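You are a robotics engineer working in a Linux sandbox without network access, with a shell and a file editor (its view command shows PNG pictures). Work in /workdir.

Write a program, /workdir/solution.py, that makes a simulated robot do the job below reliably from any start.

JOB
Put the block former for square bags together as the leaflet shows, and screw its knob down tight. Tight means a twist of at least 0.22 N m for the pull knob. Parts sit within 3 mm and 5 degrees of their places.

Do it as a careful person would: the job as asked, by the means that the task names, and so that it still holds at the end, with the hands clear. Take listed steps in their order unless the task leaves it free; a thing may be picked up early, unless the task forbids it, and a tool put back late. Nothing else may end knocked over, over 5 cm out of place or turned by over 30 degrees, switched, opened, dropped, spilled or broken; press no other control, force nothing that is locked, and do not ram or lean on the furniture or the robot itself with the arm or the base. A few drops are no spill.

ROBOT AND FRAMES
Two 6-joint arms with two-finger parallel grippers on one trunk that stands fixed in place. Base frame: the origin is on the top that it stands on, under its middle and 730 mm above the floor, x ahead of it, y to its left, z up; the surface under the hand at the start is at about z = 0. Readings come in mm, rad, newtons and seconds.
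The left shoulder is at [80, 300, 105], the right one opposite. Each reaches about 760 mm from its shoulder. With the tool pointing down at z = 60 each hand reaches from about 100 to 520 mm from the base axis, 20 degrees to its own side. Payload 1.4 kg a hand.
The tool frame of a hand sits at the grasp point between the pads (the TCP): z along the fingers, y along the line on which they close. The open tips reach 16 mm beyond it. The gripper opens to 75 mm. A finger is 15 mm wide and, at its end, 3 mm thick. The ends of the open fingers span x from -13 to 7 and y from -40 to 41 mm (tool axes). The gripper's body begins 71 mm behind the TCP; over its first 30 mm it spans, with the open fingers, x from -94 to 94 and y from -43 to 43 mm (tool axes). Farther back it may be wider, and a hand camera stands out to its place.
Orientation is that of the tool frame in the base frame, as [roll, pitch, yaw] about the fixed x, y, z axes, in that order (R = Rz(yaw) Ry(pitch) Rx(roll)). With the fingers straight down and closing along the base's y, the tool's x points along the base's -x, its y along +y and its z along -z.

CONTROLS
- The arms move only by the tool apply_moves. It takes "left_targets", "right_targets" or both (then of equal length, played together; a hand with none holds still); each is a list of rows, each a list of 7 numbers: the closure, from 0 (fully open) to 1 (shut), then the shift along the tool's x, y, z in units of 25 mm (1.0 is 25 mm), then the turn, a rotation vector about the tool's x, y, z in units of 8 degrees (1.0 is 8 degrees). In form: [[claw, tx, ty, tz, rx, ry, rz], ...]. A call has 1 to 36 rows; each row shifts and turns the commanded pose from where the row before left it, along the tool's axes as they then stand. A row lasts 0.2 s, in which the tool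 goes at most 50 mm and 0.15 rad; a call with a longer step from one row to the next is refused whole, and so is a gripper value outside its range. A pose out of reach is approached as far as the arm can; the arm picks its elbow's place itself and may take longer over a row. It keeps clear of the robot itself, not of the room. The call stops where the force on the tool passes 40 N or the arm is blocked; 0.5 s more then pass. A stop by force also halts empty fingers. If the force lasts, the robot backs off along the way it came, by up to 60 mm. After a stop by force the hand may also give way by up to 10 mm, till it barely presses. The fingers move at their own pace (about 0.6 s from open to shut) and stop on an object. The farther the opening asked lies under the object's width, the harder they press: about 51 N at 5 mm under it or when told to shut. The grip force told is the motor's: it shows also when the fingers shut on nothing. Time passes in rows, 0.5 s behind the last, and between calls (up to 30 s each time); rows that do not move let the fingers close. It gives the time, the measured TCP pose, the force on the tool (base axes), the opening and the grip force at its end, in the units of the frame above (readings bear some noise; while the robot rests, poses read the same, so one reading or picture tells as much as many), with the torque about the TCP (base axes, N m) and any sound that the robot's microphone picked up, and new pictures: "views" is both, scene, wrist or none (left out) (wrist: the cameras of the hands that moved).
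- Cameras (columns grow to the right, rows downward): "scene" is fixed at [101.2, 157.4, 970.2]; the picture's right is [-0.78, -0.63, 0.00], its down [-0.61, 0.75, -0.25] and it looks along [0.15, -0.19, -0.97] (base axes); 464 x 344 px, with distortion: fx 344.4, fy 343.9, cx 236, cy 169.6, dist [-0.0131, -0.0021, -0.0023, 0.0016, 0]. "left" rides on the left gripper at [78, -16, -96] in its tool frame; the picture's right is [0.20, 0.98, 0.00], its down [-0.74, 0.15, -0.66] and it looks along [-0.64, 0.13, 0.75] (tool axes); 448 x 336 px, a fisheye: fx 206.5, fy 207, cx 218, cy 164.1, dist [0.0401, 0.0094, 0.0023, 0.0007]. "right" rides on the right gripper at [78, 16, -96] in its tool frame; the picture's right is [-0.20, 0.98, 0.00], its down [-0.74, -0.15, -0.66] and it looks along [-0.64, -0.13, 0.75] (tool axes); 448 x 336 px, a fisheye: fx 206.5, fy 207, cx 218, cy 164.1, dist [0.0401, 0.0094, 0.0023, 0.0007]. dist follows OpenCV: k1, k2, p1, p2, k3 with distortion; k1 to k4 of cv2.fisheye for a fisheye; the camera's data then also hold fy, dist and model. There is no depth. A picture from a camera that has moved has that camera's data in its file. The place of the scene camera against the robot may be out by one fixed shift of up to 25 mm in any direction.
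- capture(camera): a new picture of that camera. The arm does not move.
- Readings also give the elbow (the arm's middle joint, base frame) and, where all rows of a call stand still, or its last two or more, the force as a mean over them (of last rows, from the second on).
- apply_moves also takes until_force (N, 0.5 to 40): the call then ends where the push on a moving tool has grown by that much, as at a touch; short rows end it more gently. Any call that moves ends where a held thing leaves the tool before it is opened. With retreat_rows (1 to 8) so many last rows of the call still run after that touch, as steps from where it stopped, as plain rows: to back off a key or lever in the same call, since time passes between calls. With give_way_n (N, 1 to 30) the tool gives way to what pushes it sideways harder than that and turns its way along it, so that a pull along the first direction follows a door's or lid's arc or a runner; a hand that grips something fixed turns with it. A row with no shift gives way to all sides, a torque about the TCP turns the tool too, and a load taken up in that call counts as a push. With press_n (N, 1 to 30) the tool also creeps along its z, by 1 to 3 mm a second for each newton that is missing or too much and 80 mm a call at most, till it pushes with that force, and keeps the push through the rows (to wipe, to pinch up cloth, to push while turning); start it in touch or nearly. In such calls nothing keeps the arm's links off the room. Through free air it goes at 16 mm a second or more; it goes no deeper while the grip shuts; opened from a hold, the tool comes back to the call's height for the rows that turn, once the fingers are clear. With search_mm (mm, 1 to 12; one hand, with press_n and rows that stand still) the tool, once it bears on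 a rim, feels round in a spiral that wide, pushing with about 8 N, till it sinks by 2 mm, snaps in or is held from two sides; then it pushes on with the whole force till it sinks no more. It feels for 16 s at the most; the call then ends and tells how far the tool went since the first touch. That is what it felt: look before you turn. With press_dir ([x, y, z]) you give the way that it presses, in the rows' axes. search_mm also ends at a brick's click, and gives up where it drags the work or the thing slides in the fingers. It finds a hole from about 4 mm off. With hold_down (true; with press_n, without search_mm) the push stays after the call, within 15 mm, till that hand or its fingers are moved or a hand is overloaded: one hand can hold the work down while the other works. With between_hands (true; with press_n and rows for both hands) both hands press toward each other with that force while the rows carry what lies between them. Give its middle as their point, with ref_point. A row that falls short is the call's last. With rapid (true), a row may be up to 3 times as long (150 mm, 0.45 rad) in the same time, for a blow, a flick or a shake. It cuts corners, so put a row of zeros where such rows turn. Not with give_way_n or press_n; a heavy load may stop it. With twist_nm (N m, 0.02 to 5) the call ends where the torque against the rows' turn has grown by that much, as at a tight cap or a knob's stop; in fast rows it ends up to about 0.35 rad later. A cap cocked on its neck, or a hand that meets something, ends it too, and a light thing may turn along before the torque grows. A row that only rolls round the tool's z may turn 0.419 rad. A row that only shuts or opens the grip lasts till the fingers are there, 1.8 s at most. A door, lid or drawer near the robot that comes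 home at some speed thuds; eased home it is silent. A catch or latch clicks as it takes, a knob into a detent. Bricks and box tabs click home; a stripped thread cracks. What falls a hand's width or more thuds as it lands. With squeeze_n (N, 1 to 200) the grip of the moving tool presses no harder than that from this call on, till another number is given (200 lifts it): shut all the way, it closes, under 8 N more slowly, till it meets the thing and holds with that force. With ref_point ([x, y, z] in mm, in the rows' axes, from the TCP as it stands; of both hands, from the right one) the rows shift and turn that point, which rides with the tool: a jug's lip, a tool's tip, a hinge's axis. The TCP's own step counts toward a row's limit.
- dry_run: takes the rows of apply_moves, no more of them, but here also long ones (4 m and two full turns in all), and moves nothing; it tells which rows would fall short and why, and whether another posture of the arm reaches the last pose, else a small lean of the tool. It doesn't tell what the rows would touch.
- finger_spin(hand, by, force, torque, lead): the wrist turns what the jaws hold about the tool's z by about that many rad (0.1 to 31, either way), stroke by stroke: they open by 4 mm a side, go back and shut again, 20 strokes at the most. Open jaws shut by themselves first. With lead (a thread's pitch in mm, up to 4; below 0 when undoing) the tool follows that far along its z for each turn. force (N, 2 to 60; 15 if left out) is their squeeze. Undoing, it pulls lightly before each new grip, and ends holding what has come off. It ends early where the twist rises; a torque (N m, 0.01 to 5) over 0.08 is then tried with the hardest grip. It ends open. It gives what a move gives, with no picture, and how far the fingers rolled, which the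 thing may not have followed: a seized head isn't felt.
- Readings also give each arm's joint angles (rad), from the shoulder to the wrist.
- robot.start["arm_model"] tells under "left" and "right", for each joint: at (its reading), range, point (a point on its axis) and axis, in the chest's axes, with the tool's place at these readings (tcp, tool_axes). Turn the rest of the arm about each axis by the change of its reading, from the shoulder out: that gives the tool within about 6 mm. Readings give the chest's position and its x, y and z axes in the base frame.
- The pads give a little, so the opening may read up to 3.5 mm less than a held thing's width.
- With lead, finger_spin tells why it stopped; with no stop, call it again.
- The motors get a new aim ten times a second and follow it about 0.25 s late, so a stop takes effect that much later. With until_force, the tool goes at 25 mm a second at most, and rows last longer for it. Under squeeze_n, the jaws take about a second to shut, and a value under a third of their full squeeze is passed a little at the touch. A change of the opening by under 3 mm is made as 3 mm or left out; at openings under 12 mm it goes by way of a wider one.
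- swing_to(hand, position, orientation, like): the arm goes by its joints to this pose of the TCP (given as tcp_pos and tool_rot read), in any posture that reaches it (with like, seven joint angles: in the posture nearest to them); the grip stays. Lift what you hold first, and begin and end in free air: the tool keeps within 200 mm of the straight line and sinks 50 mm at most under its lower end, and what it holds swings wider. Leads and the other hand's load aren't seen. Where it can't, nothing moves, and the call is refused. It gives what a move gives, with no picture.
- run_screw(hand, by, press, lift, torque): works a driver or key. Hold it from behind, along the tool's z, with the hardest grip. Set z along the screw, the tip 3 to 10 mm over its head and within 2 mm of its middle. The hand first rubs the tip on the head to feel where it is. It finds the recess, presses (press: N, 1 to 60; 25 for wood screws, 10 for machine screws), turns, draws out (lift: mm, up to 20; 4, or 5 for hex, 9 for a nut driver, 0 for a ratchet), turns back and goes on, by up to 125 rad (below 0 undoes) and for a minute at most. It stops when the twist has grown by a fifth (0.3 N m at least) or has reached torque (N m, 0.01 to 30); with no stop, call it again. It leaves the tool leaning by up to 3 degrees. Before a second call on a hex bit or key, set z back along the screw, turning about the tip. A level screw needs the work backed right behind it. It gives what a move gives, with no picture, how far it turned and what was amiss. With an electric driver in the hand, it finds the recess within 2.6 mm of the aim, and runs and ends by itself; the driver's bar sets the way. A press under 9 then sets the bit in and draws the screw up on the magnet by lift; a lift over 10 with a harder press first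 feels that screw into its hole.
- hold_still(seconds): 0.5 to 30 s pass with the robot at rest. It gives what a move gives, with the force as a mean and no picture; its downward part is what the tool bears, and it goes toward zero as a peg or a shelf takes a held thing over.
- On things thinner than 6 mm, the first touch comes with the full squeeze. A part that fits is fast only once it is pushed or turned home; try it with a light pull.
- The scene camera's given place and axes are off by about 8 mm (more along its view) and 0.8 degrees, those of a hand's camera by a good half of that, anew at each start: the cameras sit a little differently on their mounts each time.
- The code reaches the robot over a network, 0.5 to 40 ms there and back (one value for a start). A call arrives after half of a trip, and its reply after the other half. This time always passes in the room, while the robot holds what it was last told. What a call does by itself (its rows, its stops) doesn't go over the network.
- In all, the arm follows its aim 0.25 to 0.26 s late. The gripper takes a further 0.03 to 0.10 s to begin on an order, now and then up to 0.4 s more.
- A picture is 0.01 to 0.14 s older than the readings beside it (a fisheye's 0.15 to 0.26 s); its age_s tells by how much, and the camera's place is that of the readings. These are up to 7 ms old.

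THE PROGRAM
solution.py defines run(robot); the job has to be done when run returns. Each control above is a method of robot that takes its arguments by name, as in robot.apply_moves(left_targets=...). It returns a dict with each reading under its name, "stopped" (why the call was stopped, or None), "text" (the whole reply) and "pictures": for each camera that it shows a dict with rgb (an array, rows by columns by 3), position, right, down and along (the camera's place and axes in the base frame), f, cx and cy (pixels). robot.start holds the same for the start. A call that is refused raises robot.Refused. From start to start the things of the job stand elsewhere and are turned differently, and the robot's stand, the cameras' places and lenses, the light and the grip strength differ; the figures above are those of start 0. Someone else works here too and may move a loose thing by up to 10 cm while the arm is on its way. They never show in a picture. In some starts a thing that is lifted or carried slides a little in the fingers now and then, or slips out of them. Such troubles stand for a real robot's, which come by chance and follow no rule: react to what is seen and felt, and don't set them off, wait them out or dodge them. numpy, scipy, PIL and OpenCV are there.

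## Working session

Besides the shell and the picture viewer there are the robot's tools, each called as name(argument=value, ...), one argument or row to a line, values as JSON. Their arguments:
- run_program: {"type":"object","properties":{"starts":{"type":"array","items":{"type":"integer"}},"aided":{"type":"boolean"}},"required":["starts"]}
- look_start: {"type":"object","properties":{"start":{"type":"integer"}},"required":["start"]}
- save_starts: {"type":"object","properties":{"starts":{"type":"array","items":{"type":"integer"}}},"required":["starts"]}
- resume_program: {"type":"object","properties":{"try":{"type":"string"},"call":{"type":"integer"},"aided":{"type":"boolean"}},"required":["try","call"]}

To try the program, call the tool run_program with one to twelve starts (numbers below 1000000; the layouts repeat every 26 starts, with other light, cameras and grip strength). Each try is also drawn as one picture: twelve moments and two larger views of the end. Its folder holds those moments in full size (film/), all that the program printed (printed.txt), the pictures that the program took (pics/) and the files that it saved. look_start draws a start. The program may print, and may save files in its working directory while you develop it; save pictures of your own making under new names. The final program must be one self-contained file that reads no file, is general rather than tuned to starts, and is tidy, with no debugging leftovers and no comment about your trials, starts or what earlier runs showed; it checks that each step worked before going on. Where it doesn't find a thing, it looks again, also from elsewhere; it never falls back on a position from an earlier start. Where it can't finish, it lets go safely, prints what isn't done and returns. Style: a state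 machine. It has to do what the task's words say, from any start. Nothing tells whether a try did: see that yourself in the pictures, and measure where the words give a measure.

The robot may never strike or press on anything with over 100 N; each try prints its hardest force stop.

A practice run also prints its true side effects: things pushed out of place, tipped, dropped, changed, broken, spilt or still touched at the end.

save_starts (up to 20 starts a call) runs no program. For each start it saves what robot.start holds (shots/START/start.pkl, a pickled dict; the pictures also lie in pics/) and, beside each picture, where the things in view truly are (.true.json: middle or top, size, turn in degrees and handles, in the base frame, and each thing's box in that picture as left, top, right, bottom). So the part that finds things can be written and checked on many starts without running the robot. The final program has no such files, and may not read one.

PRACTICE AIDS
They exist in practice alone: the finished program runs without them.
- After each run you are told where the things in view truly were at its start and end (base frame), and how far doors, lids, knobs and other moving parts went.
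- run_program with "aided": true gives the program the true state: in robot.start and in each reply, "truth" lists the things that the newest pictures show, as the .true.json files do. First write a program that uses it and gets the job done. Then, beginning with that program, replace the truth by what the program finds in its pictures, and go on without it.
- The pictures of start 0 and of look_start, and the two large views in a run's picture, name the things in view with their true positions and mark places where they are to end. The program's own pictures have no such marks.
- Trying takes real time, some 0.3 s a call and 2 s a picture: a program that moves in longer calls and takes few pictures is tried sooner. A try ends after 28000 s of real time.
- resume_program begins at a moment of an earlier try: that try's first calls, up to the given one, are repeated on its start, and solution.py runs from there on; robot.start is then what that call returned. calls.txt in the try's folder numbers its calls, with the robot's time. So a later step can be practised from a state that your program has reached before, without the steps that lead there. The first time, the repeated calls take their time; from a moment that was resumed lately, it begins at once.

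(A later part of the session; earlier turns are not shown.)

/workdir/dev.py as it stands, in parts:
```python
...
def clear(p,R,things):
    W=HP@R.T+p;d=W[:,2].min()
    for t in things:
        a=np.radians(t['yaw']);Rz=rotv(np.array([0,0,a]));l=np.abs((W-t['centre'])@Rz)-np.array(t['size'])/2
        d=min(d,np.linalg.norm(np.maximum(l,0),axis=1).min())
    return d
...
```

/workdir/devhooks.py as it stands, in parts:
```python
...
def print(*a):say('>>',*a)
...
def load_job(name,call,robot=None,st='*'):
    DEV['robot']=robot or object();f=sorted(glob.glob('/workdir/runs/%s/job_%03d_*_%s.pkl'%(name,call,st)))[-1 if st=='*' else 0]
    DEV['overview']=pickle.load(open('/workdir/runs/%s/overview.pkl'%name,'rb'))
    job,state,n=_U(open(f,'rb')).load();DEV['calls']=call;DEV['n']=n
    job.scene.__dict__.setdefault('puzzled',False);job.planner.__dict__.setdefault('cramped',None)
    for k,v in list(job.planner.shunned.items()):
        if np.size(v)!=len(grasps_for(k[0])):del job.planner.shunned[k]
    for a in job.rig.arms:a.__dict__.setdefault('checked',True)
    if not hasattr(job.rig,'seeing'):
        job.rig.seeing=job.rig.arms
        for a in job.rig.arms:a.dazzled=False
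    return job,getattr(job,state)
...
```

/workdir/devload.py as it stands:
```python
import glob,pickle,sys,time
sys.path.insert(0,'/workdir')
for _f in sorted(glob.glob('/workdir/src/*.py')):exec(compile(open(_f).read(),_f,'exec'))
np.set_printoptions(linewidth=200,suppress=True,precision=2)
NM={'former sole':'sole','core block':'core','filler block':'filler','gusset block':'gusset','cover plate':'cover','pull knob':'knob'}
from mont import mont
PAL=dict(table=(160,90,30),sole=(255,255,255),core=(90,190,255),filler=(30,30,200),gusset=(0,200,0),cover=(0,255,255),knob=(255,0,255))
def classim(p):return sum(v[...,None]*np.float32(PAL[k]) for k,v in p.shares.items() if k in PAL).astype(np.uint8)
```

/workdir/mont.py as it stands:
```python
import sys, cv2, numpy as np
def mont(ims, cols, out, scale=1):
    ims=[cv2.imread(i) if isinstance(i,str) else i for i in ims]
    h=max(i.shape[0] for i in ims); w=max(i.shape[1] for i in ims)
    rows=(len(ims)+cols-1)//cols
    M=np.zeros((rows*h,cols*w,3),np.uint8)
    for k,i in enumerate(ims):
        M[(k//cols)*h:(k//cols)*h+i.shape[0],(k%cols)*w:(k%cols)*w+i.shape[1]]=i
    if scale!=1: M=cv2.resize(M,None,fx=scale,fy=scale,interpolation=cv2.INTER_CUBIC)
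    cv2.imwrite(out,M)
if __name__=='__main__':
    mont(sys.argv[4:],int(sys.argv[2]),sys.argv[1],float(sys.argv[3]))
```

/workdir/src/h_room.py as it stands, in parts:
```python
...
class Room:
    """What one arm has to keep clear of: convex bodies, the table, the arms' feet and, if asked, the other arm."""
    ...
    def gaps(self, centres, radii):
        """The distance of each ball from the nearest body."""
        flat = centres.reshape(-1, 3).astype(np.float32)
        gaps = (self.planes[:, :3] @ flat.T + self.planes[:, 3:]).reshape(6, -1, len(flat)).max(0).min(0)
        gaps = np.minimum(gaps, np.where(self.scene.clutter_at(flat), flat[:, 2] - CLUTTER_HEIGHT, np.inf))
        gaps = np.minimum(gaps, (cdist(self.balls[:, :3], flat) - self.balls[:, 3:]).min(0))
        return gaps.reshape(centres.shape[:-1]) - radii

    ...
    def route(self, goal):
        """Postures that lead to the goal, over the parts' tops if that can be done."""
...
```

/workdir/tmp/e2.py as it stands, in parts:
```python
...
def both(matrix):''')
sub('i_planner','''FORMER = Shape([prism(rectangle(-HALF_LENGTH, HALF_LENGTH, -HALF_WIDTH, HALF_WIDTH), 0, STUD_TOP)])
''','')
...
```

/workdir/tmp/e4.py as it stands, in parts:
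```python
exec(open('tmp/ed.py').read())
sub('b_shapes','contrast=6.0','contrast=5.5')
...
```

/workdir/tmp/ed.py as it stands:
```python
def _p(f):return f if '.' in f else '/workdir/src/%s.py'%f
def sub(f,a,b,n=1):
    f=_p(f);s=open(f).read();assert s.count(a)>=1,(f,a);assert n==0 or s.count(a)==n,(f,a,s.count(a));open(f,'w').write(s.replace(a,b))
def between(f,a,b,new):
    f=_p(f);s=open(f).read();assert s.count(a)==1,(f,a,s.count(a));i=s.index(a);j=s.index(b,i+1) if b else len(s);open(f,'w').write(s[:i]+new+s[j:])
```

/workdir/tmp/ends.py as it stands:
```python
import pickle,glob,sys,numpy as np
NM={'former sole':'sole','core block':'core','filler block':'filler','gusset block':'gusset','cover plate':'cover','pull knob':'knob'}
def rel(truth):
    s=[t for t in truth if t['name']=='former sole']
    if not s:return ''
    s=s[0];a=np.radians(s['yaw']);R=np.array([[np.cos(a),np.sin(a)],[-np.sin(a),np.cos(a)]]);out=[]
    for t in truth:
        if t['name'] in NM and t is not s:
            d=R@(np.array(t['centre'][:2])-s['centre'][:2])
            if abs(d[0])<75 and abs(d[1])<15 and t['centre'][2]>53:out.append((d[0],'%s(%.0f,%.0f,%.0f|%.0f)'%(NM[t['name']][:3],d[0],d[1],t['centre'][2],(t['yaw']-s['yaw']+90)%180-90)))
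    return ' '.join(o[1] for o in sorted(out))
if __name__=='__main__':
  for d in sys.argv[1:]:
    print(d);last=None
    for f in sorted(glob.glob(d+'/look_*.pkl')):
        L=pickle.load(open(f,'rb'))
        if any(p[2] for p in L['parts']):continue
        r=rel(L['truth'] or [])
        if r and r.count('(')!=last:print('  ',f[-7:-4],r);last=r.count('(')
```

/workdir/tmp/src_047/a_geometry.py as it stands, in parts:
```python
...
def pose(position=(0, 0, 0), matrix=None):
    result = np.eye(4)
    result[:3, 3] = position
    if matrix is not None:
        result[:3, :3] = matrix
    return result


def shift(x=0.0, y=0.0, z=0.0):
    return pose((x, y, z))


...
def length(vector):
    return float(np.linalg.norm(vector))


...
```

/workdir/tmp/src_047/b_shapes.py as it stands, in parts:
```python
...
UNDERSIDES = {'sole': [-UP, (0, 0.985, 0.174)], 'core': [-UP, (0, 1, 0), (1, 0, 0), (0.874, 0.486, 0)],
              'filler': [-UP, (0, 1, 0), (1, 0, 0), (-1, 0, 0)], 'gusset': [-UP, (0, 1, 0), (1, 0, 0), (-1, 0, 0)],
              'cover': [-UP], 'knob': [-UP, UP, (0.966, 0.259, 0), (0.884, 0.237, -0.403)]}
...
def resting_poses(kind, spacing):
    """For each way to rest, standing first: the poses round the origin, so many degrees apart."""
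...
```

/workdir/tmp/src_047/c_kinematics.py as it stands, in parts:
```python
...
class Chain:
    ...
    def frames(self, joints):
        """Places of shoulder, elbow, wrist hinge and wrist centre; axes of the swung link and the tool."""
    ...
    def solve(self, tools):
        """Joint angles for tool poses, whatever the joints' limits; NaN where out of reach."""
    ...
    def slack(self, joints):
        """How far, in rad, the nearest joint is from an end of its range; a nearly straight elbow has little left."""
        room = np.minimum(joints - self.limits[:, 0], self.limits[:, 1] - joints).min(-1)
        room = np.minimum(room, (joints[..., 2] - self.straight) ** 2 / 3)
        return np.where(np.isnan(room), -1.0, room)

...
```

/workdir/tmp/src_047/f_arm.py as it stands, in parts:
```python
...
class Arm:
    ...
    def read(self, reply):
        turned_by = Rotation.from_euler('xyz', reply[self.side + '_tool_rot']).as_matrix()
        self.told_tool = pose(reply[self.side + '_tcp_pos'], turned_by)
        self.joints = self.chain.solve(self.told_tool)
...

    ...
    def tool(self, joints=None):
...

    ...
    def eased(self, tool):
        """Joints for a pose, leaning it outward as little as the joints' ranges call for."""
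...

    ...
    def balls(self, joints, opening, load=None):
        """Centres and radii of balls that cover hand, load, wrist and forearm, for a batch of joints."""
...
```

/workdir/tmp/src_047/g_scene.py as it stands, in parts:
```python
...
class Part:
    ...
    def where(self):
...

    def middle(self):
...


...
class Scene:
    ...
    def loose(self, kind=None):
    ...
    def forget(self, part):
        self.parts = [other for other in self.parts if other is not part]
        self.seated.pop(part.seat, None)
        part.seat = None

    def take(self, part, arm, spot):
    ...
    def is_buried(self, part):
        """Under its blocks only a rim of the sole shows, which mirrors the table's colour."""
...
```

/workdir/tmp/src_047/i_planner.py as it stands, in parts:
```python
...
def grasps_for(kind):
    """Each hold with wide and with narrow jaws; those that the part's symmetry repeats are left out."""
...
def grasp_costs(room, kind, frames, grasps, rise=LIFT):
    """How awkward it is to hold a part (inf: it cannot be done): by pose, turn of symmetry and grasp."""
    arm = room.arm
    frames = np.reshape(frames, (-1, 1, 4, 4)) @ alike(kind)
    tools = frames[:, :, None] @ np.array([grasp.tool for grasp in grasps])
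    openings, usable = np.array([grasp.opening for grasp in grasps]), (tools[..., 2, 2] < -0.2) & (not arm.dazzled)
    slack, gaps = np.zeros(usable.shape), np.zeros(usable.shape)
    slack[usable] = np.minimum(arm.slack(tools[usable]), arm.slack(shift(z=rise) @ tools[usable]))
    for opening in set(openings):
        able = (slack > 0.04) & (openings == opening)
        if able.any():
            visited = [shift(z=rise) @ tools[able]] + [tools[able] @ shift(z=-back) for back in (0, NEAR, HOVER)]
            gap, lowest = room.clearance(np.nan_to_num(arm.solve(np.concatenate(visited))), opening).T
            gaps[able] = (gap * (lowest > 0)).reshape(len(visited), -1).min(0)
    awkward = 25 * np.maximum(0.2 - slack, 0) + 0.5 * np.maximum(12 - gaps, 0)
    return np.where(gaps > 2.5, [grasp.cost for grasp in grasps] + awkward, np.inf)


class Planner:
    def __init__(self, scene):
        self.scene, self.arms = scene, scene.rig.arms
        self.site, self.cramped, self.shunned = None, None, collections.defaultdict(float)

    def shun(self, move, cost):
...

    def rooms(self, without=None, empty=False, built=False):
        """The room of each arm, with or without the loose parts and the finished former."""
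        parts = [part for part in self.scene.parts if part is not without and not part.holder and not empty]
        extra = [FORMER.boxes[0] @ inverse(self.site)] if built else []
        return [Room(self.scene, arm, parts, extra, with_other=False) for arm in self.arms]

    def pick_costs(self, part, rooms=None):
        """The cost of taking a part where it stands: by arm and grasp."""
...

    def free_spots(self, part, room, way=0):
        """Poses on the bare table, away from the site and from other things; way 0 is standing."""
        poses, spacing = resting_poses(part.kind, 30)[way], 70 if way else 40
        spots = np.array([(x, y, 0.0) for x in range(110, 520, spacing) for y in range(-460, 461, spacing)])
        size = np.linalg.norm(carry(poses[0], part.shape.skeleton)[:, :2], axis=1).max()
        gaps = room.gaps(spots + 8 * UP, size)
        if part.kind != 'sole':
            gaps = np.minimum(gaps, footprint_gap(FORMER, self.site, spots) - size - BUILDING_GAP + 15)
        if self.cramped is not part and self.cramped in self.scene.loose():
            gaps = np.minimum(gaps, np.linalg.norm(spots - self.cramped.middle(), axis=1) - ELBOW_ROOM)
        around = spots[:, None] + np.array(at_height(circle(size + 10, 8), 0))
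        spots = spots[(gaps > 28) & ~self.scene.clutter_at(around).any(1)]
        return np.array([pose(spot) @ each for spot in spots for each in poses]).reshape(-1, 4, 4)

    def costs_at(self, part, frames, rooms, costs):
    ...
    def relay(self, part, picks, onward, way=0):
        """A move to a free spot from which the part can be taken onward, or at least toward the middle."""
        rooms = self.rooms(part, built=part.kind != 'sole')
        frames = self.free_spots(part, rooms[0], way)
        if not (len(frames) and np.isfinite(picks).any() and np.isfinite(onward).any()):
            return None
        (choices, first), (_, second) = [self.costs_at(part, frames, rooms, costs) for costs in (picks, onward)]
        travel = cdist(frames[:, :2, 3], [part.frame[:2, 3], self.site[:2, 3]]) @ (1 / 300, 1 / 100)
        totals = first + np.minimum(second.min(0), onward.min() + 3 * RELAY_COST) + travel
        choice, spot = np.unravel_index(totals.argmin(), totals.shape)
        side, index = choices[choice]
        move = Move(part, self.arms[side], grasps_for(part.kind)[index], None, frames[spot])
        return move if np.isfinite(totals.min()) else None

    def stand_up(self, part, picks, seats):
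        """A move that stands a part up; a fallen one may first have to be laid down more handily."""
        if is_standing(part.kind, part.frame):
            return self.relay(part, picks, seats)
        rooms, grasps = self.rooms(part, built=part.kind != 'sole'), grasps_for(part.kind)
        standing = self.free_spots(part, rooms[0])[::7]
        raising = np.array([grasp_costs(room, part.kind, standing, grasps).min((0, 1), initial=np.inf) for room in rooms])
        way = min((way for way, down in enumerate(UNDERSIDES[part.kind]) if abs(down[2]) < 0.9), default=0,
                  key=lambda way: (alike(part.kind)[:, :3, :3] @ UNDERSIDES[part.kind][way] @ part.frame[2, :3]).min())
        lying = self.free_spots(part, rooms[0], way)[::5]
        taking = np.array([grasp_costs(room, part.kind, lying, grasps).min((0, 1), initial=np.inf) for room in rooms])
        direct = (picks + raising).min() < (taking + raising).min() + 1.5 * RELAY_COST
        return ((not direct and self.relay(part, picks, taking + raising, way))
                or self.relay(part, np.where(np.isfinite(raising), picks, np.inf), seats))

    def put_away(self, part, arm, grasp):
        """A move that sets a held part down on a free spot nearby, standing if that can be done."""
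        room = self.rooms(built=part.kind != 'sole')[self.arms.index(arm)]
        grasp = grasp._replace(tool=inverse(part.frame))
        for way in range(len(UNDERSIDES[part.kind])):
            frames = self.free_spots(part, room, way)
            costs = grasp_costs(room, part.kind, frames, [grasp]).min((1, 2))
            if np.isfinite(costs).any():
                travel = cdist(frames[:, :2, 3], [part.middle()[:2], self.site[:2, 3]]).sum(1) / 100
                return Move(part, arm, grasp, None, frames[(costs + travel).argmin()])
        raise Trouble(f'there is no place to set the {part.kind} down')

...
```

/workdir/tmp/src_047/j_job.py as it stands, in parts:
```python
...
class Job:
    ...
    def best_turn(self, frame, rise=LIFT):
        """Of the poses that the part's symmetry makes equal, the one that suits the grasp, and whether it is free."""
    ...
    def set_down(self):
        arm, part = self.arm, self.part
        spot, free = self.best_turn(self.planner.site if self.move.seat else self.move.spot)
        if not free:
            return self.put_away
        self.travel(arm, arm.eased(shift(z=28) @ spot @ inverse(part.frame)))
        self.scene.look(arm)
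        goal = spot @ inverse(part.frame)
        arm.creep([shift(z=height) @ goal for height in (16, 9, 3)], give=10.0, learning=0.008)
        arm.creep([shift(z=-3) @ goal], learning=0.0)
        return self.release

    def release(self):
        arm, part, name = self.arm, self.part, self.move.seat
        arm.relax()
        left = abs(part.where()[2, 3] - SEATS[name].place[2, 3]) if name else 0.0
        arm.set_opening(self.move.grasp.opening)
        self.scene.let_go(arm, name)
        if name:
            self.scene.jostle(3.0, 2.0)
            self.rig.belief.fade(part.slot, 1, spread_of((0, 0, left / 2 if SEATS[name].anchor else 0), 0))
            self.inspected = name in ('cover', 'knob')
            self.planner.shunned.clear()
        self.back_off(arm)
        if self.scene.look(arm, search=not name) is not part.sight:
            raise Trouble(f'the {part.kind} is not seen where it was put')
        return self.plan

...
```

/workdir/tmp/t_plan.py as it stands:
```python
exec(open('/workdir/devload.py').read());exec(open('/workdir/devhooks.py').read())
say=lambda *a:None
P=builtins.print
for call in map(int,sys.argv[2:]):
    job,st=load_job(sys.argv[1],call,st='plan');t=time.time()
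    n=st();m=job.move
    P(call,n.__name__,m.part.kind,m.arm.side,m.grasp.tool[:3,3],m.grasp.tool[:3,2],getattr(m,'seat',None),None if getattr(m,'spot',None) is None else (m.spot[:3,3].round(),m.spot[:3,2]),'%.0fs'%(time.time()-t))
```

```bash
cd /workdir; cat > tmp/t_su.py <<'EOF'
exec(open('/workdir/devload.py').read());exec(open('/workdir/devhooks.py').read())
say=lambda *a:None
P=builtins.print
job,st=load_job(sys.argv[1],int(sys.argv[2]),st='plan');pl=job.planner
part=job.scene.loose('sole')[0];P(part.frame,pl.site[:3,3])
picks=pl.pick_costs(part);grasps=grasps_for('sole')
rooms=pl.rooms(part)
standing=pl.free_spots(part,rooms[0])[::7]
raising=np.array([grasp_costs(room,part.kind,standing,grasps).min((0,1),initial=np.inf) for room in rooms])
way=1
lying=pl.free_spots(part,rooms[0],way)
tk=np.array([grasp_costs(room,part.kind,lying,grasps).min(1) for room in rooms])
P(len(lying),UNDERSIDES['sole'])
for i,g in enumerate(grasps):
    if i%2==0:P(i,g.tool[:3,3],g.tool[:3,2],'pick',picks[:,i],'raise',raising[:,i],'take',tk[:,:,i].min(1),np.isfinite(tk[:,:,i]).sum(1),np.isfinite(tk[:,::5,i]).sum(1))
for p in job.scene.parts:P(p.kind,p.middle().round())
EOF
OMP_NUM_THREADS=1 python3 tmp/t_su.py 047_start172 235; sed -n '/^UNDERSIDES/,/^def propped/p' src/b_shapes.py
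```

```text
[[  0.87  -0.09   0.49 289.2 ]
 [ -0.49  -0.15   0.86 398.52]
 [  0.    -0.98  -0.17  25.69]
 [  0.     0.     0.     1.  ]] [200.   0.   0.]
36 [array([-0., -0., -1.]), (0, 0.985, 0.174)]
0 [ 0.  0. 80.] [-0.26  0.   -0.97] pick [inf inf] raise [1.75 1.75] take [inf inf] [0 0] [0 0]
2 [ 0.  0. 80.] [ 0.  0. -1.] pick [inf inf] raise [1. 1.] take [inf inf] [0 0] [0 0]
4 [ 0.  0. 80.] [ 0.21  0.   -0.98] pick [inf inf] raise [0.4 0.4] take [inf inf] [0 0] [0 0]
6 [ 0.  0. 80.] [ 0.42  0.   -0.91] pick [inf inf] raise [0.25 0.25] take [inf inf] [0 0] [0 0]
8 [ 0.  0. 80.] [ 0.6  0.  -0.8] pick [inf inf] raise [0.85 0.85] take [inf inf] [0 0] [0 0]
10 [ 0.  0. 80.] [ 0.77  0.   -0.64] pick [inf inf] raise [1.5 1.5] take [inf inf] [0 0] [0 0]
12 [ 0.  0. 80.] [-0.   -0.26 -0.97] pick [inf inf] raise [1.75 1.75] take [inf inf] [0 0] [0 0]
14 [ 0.  0. 80.] [ 0.  0. -1.] pick [inf inf] raise [1. 1.] take [inf inf] [0 0] [0 0]
16 [ 0.  0. 80.] [ 0.    0.21 -0.98] pick [inf inf] raise [0.4 0.4] take [inf inf] [0 0] [0 0]
18 [ 0.  0. 80.] [ 0.    0.42 -0.91] pick [inf inf] raise [0.25 0.25] take [inf inf] [0 0] [0 0]
20 [ 0.  0. 80.] [ 0.   0.6 -0.8] pick [inf inf] raise [0.85 0.85] take [inf inf] [0 0] [0 0]
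22 [ 0.  0. 80.] [ 0.    0.77 -0.64] pick [inf inf] raise [1.5 1.5] take [inf inf] [0 0] [0 0]
24 [-30. -17.   3.] [ 0.  1. -0.] pick [13. inf] raise [inf inf] take [10. 10.] [ 8 16] [2 4]
26 [-30. -17.   3.] [0.   0.98 0.17] pick [13.1  inf] raise [inf inf] take [12. 12.] [ 8 13] [2 3]
28 [-30. -17.   3.] [ 0.26  0.97 -0.  ] pick [10.67   inf] raise [inf inf] take [10. 10.] [ 6 12] [2 3]
30 [-30. -17.   3.] [0.25 0.95 0.17] pick [12.5  inf] raise [inf inf] take [12. 12.] [ 6 10] [2 3]
32 [-30. -17.   3.] [ 0.5   0.87 -0.  ] pick [10.15   inf] raise [inf inf] take [10. 10.] [5 8] [2 1]
34 [-30. -17.   3.] [0.49 0.85 0.17] pick [12.13   inf] raise [inf inf] take [12. 12.] [4 8] [2 1]
36 [ 30. -17.   3.] [ 0.  1. -0.] pick [inf inf] raise [inf inf] take [10. 10.] [ 7 15] [1 3]
38 [ 30. -17.   3.] [0.   0.98 0.17] pick [inf inf] raise [inf inf] take [12. 12.] [ 8 11] [1 3]
40 [ 30. -17.   3.] [-0.26  0.97 -0.  ] pick [inf inf] raise [inf inf] take [10. 10.] [ 6 13] [1 3]
42 [ 30. -17.   3.] [-0.25  0.95  0.17] pick [inf inf] raise [inf inf] take [12. 12.] [ 6 11] [1 3]
44 [ 30. -17.   3.] [-0.5   0.87 -0.  ] pick [inf inf] raise [inf inf] take [10. 10.] [5 9] [1 2]
46 [ 30. -17.   3.] [-0.49  0.85  0.17] pick [inf inf] raise [inf inf] take [12. 12.] [5 8] [1 2]
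48 [ 0. -8. 75.] [ 0.    0.88 -0.47] pick [inf inf] raise [7.13 7.13] take [13.51  7.13] [1 6] [0 1]
50 [ 0. -8. 75.] [ 0.    0.88 -0.47] pick [inf inf] raise [ inf 7.13] take [7.13 7.13] [3 9] [0 1]
52 [ 0. -8. 75.] [ 0.    0.94 -0.34] pick [inf inf] raise [10.28 10.65] take [7.67 7.67] [1 7] [0 2]
54 [ 0. -8. 75.] [ 0.    0.94 -0.34] pick [inf inf] raise [ inf 9.51] take [7.67 7.67] [ 3 11] [0 2]
56 [ 0. -8. 75.] [0.   0.98 0.17] pick [12.67   inf] raise [inf inf] take [9.67 9.67] [ 9 13] [3 3]
58 [ 0. -8. 75.] [0.   0.98 0.17] pick [inf inf] raise [inf inf] take [9.67 9.67] [ 9 16] [2 4]
gusset [391. 292.  50.]
knob [465. -25.  17.]
core [477. 439.  50.]
filler [358. -23.  50.]
gusset [267. 114.  50.]
filler [273. 235.  50.]
cover [ 103. -161.    6.]
sole [320. 452.  15.]
UNDERSIDES = {'sole': [-UP, (0, 0.985, 0.174)], 'core': [-UP, (0, 1, 0), (1, 0, 0), (0.874, 0.486, 0)],
              'filler': [-UP, (0, 1, 0), (1, 0, 0), (-1, 0, 0)], 'gusset': [-UP, (0, 1, 0), (1, 0, 0), (-1, 0, 0)],
              'cover': [-UP], 'knob': [-UP, UP, (0.966, 0.259, 0), (0.884, 0.237, -0.403)]}


@functools.lru_cache(maxsize=None)
def alike(kind):
    """The turns of a part that leave it as it is; the blocks and the cover are the same either way up."""
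    turns = [turn(z=yaw) for yaw in np.arange(0, 6.28, SYMMETRY[kind])]
    flips = [spun(each, SHAPES[kind].centre, np.pi, np.eye(3)[0]) for each in turns if kind not in ('sole', 'knob')]
    return np.array(turns + flips)


def laid(kind, frame, underside):
    """A pose, tipped about the part's middle and lowered until that side rests on the table."""
    shape, down = SHAPES[kind], frame[:3, :3] @ underside
    axis = np.cross(down, -UP) + (1e-9, 0, 0)
    frame = spun(frame, carry(frame, shape.centre), np.arctan2(length(axis), -down[2]), axis / length(axis))
    return shift(z=-carry(frame, np.vstack(shape.corners))[:, 2].min()) @ frame


def at_rest(kind, frame):
    """The nearest pose in which a part can rest on the table."""
    undersides = np.vstack([alike(kind)[:, :3, :3] @ underside for underside in UNDERSIDES[kind]])
    return laid(kind, frame, undersides[(undersides @ frame[2, :3]).argmin()])


@functools.lru_cache(maxsize=None)
def resting_poses(kind, spacing):
    """For each way to rest, standing first: the poses round the origin, so many degrees apart."""
    result = []
    for underside in UNDERSIDES[kind]:
        frame = laid(kind, pose(-SHAPES[kind].centre), underside)
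        repeats = np.sum(alike(kind)[:, :3, :3] @ underside @ underside > 0.99)
        result.append(np.array([turn(z=yaw * DEG) @ frame for yaw in np.arange(0, 360 / repeats, spacing)]))
    return result


@functools.lru_cache(maxsize=None)
def propped_poses(kind):
```

```bash
cd /workdir; python3 - <<'EOF'
exec(open('tmp/ed.py').read())
sub('i_planner',"""        self.site, self.cramped, self.shunned = None, None, collections.defaultdict(float)
""","""        self.site, self.cramped = None, None
        self.shunned, self.tried_spots = collections.defaultdict(float), []
""")
sub('i_planner',"""    def rooms(self, without=None""","""    def tries(self, frames):
        \"\"\"How often a part was to be set down near each of these poses since the last one was seated.\"\"\"
        return (cdist(frames[:, :2, 3], np.reshape(self.tried_spots, (-1, 2))) < 60).sum(1)

    def start_afresh(self):
        self.shunned.clear()
        self.tried_spots.clear()

    def rooms(self, without=None""")
sub('i_planner',"""    def free_spots(self, part, room, way=0):
        \"\"\"Poses on the bare table, away from the site and from other things; way 0 is standing.\"\"\"
        poses, spacing = resting_poses(part.kind, 30)[way], 70 if way else 40
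        spots = np.array([(x, y, 0.0) for x in range(110, 520, spacing) for y in range(-460, 461, spacing)])
""","""    def free_spots(self, part, room, way=0, most=1500):
        \"\"\"A sample of the poses on the bare table, away from the site and from other things; way 0 is standing.\"\"\"
        poses = resting_poses(part.kind, 30)[way]
        spots = np.array([(x, y, 0.0) for x in range(110, 520, 40) for y in range(-460, 461, 40)])
""")
sub('i_planner',"""        return np.array([pose(spot) @ each for spot in spots for each in poses]).reshape(-1, 4, 4)
""","""        frames = np.array([pose(spot) @ each for spot in spots for each in poses]).reshape(-1, 4, 4)
        return np.random.default_rng(0).permutation(frames)[:most]
""")
sub('i_planner',"""        travel = cdist(frames[:, :2, 3], [part.frame[:2, 3], self.site[:2, 3]]) @ (1 / 300, 1 / 100)
        totals = first + np.minimum(second.min(0), onward.min() + 3 * RELAY_COST) + travel
""","""        distances, tries = cdist(frames[:, :2, 3], [part.frame[:2, 3], self.site[:2, 3]]), self.tries(frames)
        halfway = np.where((tries == 0) & (distances[:, 0] > 60), onward.min() + 3 * RELAY_COST, np.inf)
        totals = first + np.minimum(second.min(0), halfway) + distances @ (1 / 300, 1 / 100) + tries * RELAY_COST / 4
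""")
sub('i_planner',"self.free_spots(part, rooms[0])[::7]","self.free_spots(part, rooms[0], most=250)")
sub('i_planner',"self.free_spots(part, rooms[0], way)[::5]","self.free_spots(part, rooms[0], way, 250)")
sub('i_planner',"""            costs = grasp_costs(room, part.kind, frames, [grasp]).min((1, 2))
            if np""","""            costs = grasp_costs(room, part.kind, frames, [grasp]).min((1, 2)) + RELAY_COST * self.tries(frames)
            if np""")
sub('j_job',"""            self.planner.shunned.clear()
""","""            self.planner.start_afresh()
""")
sub('j_job',"""        if not free:
            return self.put_away
""","""        self.planner.tried_spots.append(spot[:2, 3])
        if not free:
            return self.put_away
""")
sub('devhooks.py',"job.planner.__dict__.setdefault('cramped',None)","job.planner.__dict__.setdefault('cramped',None);job.planner.__dict__.setdefault('tried_spots',[])")
EOF
OMP_NUM_THREADS=1 python3 tmp/t_plan.py 047_start172 149 211 235;  grep -n '>>' runs/047_start169/log.txt | cut -c1-150 | head -30; python3 - <<'EOF'
import pickle,numpy as np
J=pickle.load(open('/workdir/runs/046_start150/joints.pkl','rb'))
for s in 'left','right':
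    a=np.array([j['after'] for j in J if j['side']==s]);print(s,a.min(0).round(2),a.max(0).round(2))
EOF
```

```text
149 approach sole left [ 30. -17.   3.] [ 0.  1. -0.] None (array([523., 171.,  26.]), array([-0.85, -0.49, -0.17])) 1s
211 approach sole left [-30. -17.   3.] [ 0.5   0.87 -0.  ] None (array([510.,  78.,  26.]), array([ 0.  ,  0.98, -0.17])) 1s
235 approach sole left [-30. -17.   3.] [ 0.5   0.87 -0.  ] None (array([510.,  78.,  26.]), array([ 0.  ,  0.98, -0.17])) 1s
15:[37 t83] >> the left hand takes the core to a free spot
31:[61 t127] >> the left hand takes the sole to its seat
42:[76 t154] >> INJECTED drop of sole at [189. 153. 219.]
43:[76 t154] >> set_down: dropped
45:[78 t156] >> the sole has slipped out of the hand
50:[86 t180] >> the left hand takes the sole to its seat
53:[90 t194] >> approach: the sole is not seen where it should be
58:[95 t204] >> the left hand takes the sole to its seat
68:[109 t227] >> set_down: there is no free way for the left arm
73:[111 t230] >> set_down: there is no free way for the left arm
78:[113 t234] >> set_down: there is no free way for the left arm
90:[125 t254] >> the left hand takes the sole to its seat
107:[150 t303] >> the left hand takes the core to its seat
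134:[194 t370] >> the left hand takes the filler to its seat
175:[253 t464] >> the left hand takes the filler to its seat
186:[268 t488] >> INJECTED drop of filler at [220.  43. 201.]
187:[268 t488] >> bring: dropped
189:[270 t490] >> the filler has slipped out of the hand
196:[277 t507] >> the right hand takes the filler to a free spot
206:[293 t542] >> INJECTED drop of filler at [273.  23.  83.]
207:[293 t542] >> set_down: dropped
209:[295 t544] >> the filler has slipped out of the hand
216:[302 t558] >> the left hand takes the filler to a free spot
226:[318 t594] >> INJECTED drop of filler at [268.  17.  77.]
227:[318 t594] >> set_down: dropped
229:[320 t596] >> the filler has slipped out of the hand
237:[329 t615] >> the right hand takes the filler to a free spot
254:[354 t668] >> the right hand takes the filler to its seat
280:[399 t748] >> the right hand takes the gusset to its seat
308:[450 t833] >> the left hand takes the gusset to its seat
left [-0.91 -0.52  1.2   0.63  0.94 -2.03] [1.34 0.47 2.33 1.52 1.81 1.34]
right [-0.6  -0.47  0.96  0.58  0.99 -2.04] [1.34 0.32 2.38 1.52 1.66 0.04]
```

```bash
cd /workdir; sed -n 42,92p runs/047_start169/log.txt | grep -v 'creep\|settle' | cut -c1-230; sed -n 286,335p src/g_scene.py
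```

```text
[76 t154] >> INJECTED drop of sole at [189. 153. 219.]
[76 t154] >> set_down: dropped
[76 t154] STATE recover
[78 t156] >> the sole has slipped out of the hand
[81 t160] STATE review
[83 t163] look 20 l sol FAIL s0.27 c0.32 u11, NEW sol[205, 181, 62] up[0.0, 0.0, 1.0] s0.79 c0.95 r232 
[86 t180] look 21 r fil s0.81 c0.95 u4 
[86 t180] STATE plan
[86 t180] >> the left hand takes the sole to its seat
[86 t180] STATE approach
[90 t194] look 22 l sol s0.89 c0.81 u3, sol FAIL s0.95 c0.81 u51 
[90 t194] >> approach: the sole is not seen where it should be
[90 t194] STATE recover
[93 t200] STATE review
[95 t204] look 23 l sol s0.82 c0.87 u1, sol s0.66 c0.85 u21 
[95 t204] STATE plan
[95 t204] >> the left hand takes the sole to its seat
[95 t204] STATE approach
[98 t211] look 24 l sol s0.83 c0.93 u31, sol s0.85 c0.93 u3 
[98 t211] STATE grasp
[101 t216] look 25 l sol s0.78 c0.93 u9, sol s0.82 c0.93 u2, cor s0.93 c0.88 u1 
[109 t227] look 26 l sol* s0.91 c0.92 u1, cor s0.92 c0.88 u8 
[109 t227] STATE set_down
[109 t227] >> set_down: there is no free way for the left arm
[109 t227] STATE recover
[110 t229] STATE put_away
[111 t230] STATE set_down
[111 t230] >> set_down: there is no free way for the left arm
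[111 t230] STATE recover
[112 t233] STATE put_away
[113 t234] STATE set_down
[113 t234] >> set_down: there is no free way for the left arm
[113 t234] STATE recover
[114 t236] STATE put_away
[115 t237] STATE set_down
[117 t244] look 27 l sol* s0.94 c0.94 u0 
[121 t249] STATE release
[125 t254]   FORGET sole [203. 177.  62.] None
[125 t254] look 28 l sol s0.90 c0.96 u3 
[125 t254] STATE plan
[125 t254] >> the left hand takes the sole to its seat
[125 t254] STATE approach
[128 t263] look 29 l sol s0.75 c0.97 u4, gus s0.90 c0.96 u1 
        missed = [part for part in parts if part.holder in (None, sight.arm) and not self.follow(sight, part, camera_slopes)]
        if any(part.seat and not self.is_buried(part) for part in missed):
            self.find_former(sight, camera_slopes, self.top_part() in missed or not self.former_in(sight))
            sight.former_missed = not self.former_in(sight)
        if search and self.former_in(sight):
            self.search_seats(sight, camera_slopes)
        while search and self.search(sight, camera_slopes):
            pass

    def former_in(self, sight):
        return any(part.sight is sight for part in self.seated.values() if part.kind != 'knob' and not self.is_buried(part))

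    def is_buried(self, part):
        """Under its blocks only a rim of the sole shows, which mirrors the table's colour."""
        return part.seat == 'sole' and 'first filler' in self.seated

    def follow(self, sight, part, camera_slopes):
        """Correct a part's pose by a picture; False if the part should show there and does not."""
        guess, others = sight.frame_of(part), self.bodies(sight, part)
        points = carry(guess, part.shape.points[::4])
        shown = sight.inside(sight.project(points)) & (hit_distance(points, others + [sight.own_hand()], -1) > 1)
        loose = part.holder is None and part.seat is None
        if shown.mean() < (0.45 if loose else 0.1):
            return True
        slopes = sight.slopes(guess, camera_slopes, part, part.holder is not None)
        if part.holder:
            match = self.match_in_hand(sight, part, slopes, others)
        else:
            match = sight.locate(part.kind, [guess], self.belief.foresee(slopes), others, slide=not self.is_buried(part))
        coloured = match.colour > (0.3 if match.support < 0.85 else -0.05) or self.is_buried(part)
        if match.support > (0.36 if part.holder and part.kind == 'knob' else 0.55) and coloured and match.surprise < 40:
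            self.belief.update(slopes, match.information, match.pull_toward(guess))
            part.trust, part.sight, part.match = min(part.trust + 1, 3), sight, match
        elif loose and match.area > 60:
            gone, close = match.colour < -0.1, match.range < 330
            part.trust -= 2 * gone + close + (gone and close)
            if part.trust < 0:
                self.forget(part)
        return part.sight is sight or match.support > 0.45 and match.colour > 0.8

    def top_part(self):
        return next(self.seated[name] for name in ('cover', 'core', 'sole') if name in self.seated)

    def former_fit(self, sight, gains, moved, shifts):
        """For the former, moved so and then by each shift: its pixels of the right colour, in view, and in all."""
        camera = sight.camera()
        bodies = [(part.shape, inverse(camera) @ moved @ part.frame) for part in self.seated.values()]
        middle = carry(bodies[0][1], FORMER.centre)
        rays = middle + lattice(7.0, 18)[:, :2] @ np.linalg.svd(middle[None])[2][1:]
        depths = np.array([hit_distance(rays, [body]) for body in bodies])
```

```bash
cd /workdir; python3 - <<'EOF'
exec(open('tmp/ed.py').read())
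sub('g_scene',"""        if any(part.seat and not self.is_buried(part) for part in missed):
""","""        for part, other in itertools.combinations(self.loose(), 2):
            if part.kind == other.kind and length(part.middle() - other.middle()) < 12:
                self.forget(other)
        if any(part.seat and not self.is_buried(part) for part in missed):
""")
sub('g_scene',"""        self.seated.pop(part.seat, None)
        part.seat = None
""","""        self.seated.pop(part.seat, None)
        part.seat = part.sight = None
""")
sub('i_planner',"""    slack, gaps = np.zeros(usable.shape), np.zeros(usable.shape)
    slack[usable] = np.minimum(arm.slack(tools[usable]), arm.slack(shift(z=rise) @ tools[usable]))
""","""    slack, gaps, bearings = np.zeros((3, *usable.shape))
    joints = arm.solve(tools[usable])
    slack[usable] = np.minimum(arm.chain.slack(joints), arm.slack(shift(z=rise) @ tools[usable]))
    bearings[usable] = np.nan_to_num(joints[:, 0])
""")
sub('i_planner',"""    awkward = 25 * np.maximum(0.2 - slack, 0) + 0.5 * np.maximum(12 - gaps, 0)
""","""    awkward = 25 * np.maximum(0.2 - slack, 0) + 0.5 * np.maximum(12 - gaps, 0) + 25 * np.maximum(bearings - 1.6, 0)
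""")
EOF
grep -n "\.sight\b" src/*.py | grep -v "is not\| is sight" | cut -c1-170; OMP_NUM_THREADS=1 python3 tmp/t_plan.py 047_start170 424; grep -n '>>' runs/047_start163/log.txt | cut -c1-250 | head -30
```

```text
src/g_scene.py:46:        self.trust, self.nearest, self.sight, self.match = 0, np.inf, None, None
src/g_scene.py:199:        part.seat = part.sight = None
src/g_scene.py:321:            part.trust, part.sight, part.match = min(part.trust + 1, 3), sight, match
src/g_scene.py:370:                part.frame, part.sight = moved @ part.frame, None
src/g_scene.py:399:                part.frame, part.seat, part.sight, part.match = sight.camera() @ match.frame, name, sight, match
src/g_scene.py:505:        part.trust, part.nearest, part.sight, part.match = 1, match.range, sight, match
424 approach filler right [ 4.  0. 87.] [-0.9   0.   -0.44] None (array([390., 180.,   0.]), array([-0., -0.,  1.])) 3s
16:[39 t89] >> the right hand takes the sole to its seat
33:[63 t132] >> the left hand takes the core to its seat
43:[79 t161] >> INJECTED drop of core at [262. 200. 223.]
44:[79 t161] >> bring: dropped
46:[81 t163] >> the core has slipped out of the hand
53:[89 t185] >> the left hand takes the core to a free spot
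70:[114 t242] >> the left hand takes the core to its seat
81:[129 t278] >> INJECTED drop of core at [251. 219. 223.]
82:[129 t278] >> bring: dropped
84:[131 t280] >> the core has slipped out of the hand
91:[139 t305] >> the left hand takes the filler to a free spot
101:[155 t353] >> INJECTED drop of filler at [326. 191. 114.]
102:[155 t353] >> set_down: dropped
104:[157 t355] >> the filler has slipped out of the hand
110:[162 t363] >> the left hand takes the filler to a free spot
127:[186 t410] >> the left hand takes the core to a free spot
137:[201 t445] >> INJECTED drop of core at [241. 289. 164.]
138:[201 t445] >> set_down: dropped
140:[203 t447] >> the core has slipped out of the hand
149:[214 t479] >> the left hand takes the core to a free spot
152:[216 t491] >> approach: the left arm stopped: out of reach
157:[222 t502] >> the left hand takes the core to a free spot
160:[224 t512] >> approach: the left arm stopped: out of reach
165:[231 t530] >> the left hand takes the core to a free spot
168:[234 t550] >> approach: the left arm stopped: out of reach
170:[234 t550] >> recover: swing_to was refused: it found no way there; nothing moved
175:[240 t568] >> the left hand takes the core to a free spot
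192:[265 t622] >> the left hand takes the core to its seat
200:[278 t652] >> grasp: the left arm stopped: stopped in row 4 (left hand): the held thing left the tool; the commanded pose is now the measured one
202:[280 t654] >> the core has slipped out of the hand
```

```bash
cd /workdir; grep -h REACH runs/04[3-7]*/log.txt | cut -c1-330 | head; cat > tmp/t_ap.py <<'EOF'
exec(open('/workdir/devload.py').read());exec(open('/workdir/devhooks.py').read())
say=lambda *a:None
P=builtins.print
for call in map(int,sys.argv[2:]):
    job,st=load_job(sys.argv[1],call,st='approach')
    arm,part,grasp=job.arm,job.part,job.move.grasp
    planned=job.best_turn(part.frame)[0];goal=arm.eased(planned@grasp.tool@shift(z=-HOVER))
    room=Room(job.scene,arm)
    P(call,part.middle(),arm.joints,[p.round(2) for p in room.route(goal)],arm.tool(goal)[:3,3],arm.tool(goal)[:3,2],arm.tool(goal)[:3,0],'grasp joints',arm.solve(planned@grasp.tool))
    c,r=arm.balls(goal[None],grasp.opening);g=room.gaps(c,r)[0];P('gap',g.min(),c[0][g.argmin()])
    (sh,el,hi,wr),sw,ax=arm.chain.frames(goal)
    hand=c[0][:-7];rr=r[:-7]
    for nm,a,b in (('upper',sh,el),('fore',el,hi)):
        pts=np.linspace(a,b,20);d=cdist(hand,pts)-rr[:,None];P(nm,d.min())
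EOF
OMP_NUM_THREADS=1 python3 tmp/t_ap.py 047_start163 214 222 231 240
```

```text
[216 t491] REACH ["left hand out of reach, approached as far as the arm can: row 31 (row 31: the arm would meet the robot's body; short by 3.0 mm and 0.07 rad)"]
[224 t512] REACH ["left hand out of reach, approached as far as the arm can: row 15 (row 15: the arm would meet the robot's body; short by 2.0 mm and 0.052 rad)"]
[234 t550] REACH ["left hand out of reach, approached as far as the arm can: row 21 (row 21: the arm would meet the robot's body; short by 4.0 mm and 0.052 rad)"]
214 [276.98 269.32  26.99] [ 0.06 -0.27  1.97  1.37  1.55 -0.51] [array([-0.3 , -0.4 ,  1.59,  1.42,  1.62, -0.  ]), array([-1.18, -0.24,  2.57,  1.2 ,  0.9 ,  0.97])] [214.84 334.48  80.02] [ 0.49 -0.51 -0.71] [ 0.49 -0.51  0.71] grasp joints [-0.82 -0.25  2.81  0.64  0.81  1.44]
gap 8.919927343641604 [130.   351.32  85.51]
upper 61.09602156215597
fore 84.44939459759266
222 [277.05 269.29  26.99] [ 0.12 -0.23  1.94  1.44  1.68  1.64] [array([ 0.1 , -0.36,  1.89,  1.45,  1.66,  1.63]), array([-1.18, -0.24,  2.57,  1.2 ,  0.9 ,  0.97])] [214.95 334.49  80.01] [ 0.49 -0.51 -0.71] [ 0.49 -0.51  0.71] grasp joints [-0.82 -0.24  2.81  0.63  0.81  1.44]
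gap 9.380413411576086 [130.39 351.61  85.57]
upper 61.51808623769051
fore 84.36615028396633
231 [277.09 269.16  26.98] [-0.55 -0.33  1.27  1.43  1.63 -0.01] [array([-1.18, -0.24,  2.57,  1.2 ,  0.9 ,  0.97])] [214.99 334.35  80.  ] [ 0.49 -0.51 -0.71] [ 0.49 -0.51  0.71] grasp joints [-0.82 -0.24  2.81  0.63  0.81  1.44]
gap 9.339960612907888 [130.4  351.51  85.54]
upper 61.495171637696785
fore 84.40011465207579
240 [277.12 269.14  26.98] [-0.59 -0.33  1.3   1.42  1.61 -0.01] [array([-0.47, -0.58,  2.34,  1.18,  1.01, -1.28])] [221.92 327.07 102.41] [ 0.4  -0.42 -0.82] [-0.56  0.59 -0.57] grasp joints [-0.21 -0.52  2.58  0.73  1.08 -0.98]
gap 31.99132537841797 [253.01 351.45  87.97]
upper 87.82152404631883
fore 86.49583101361482
```

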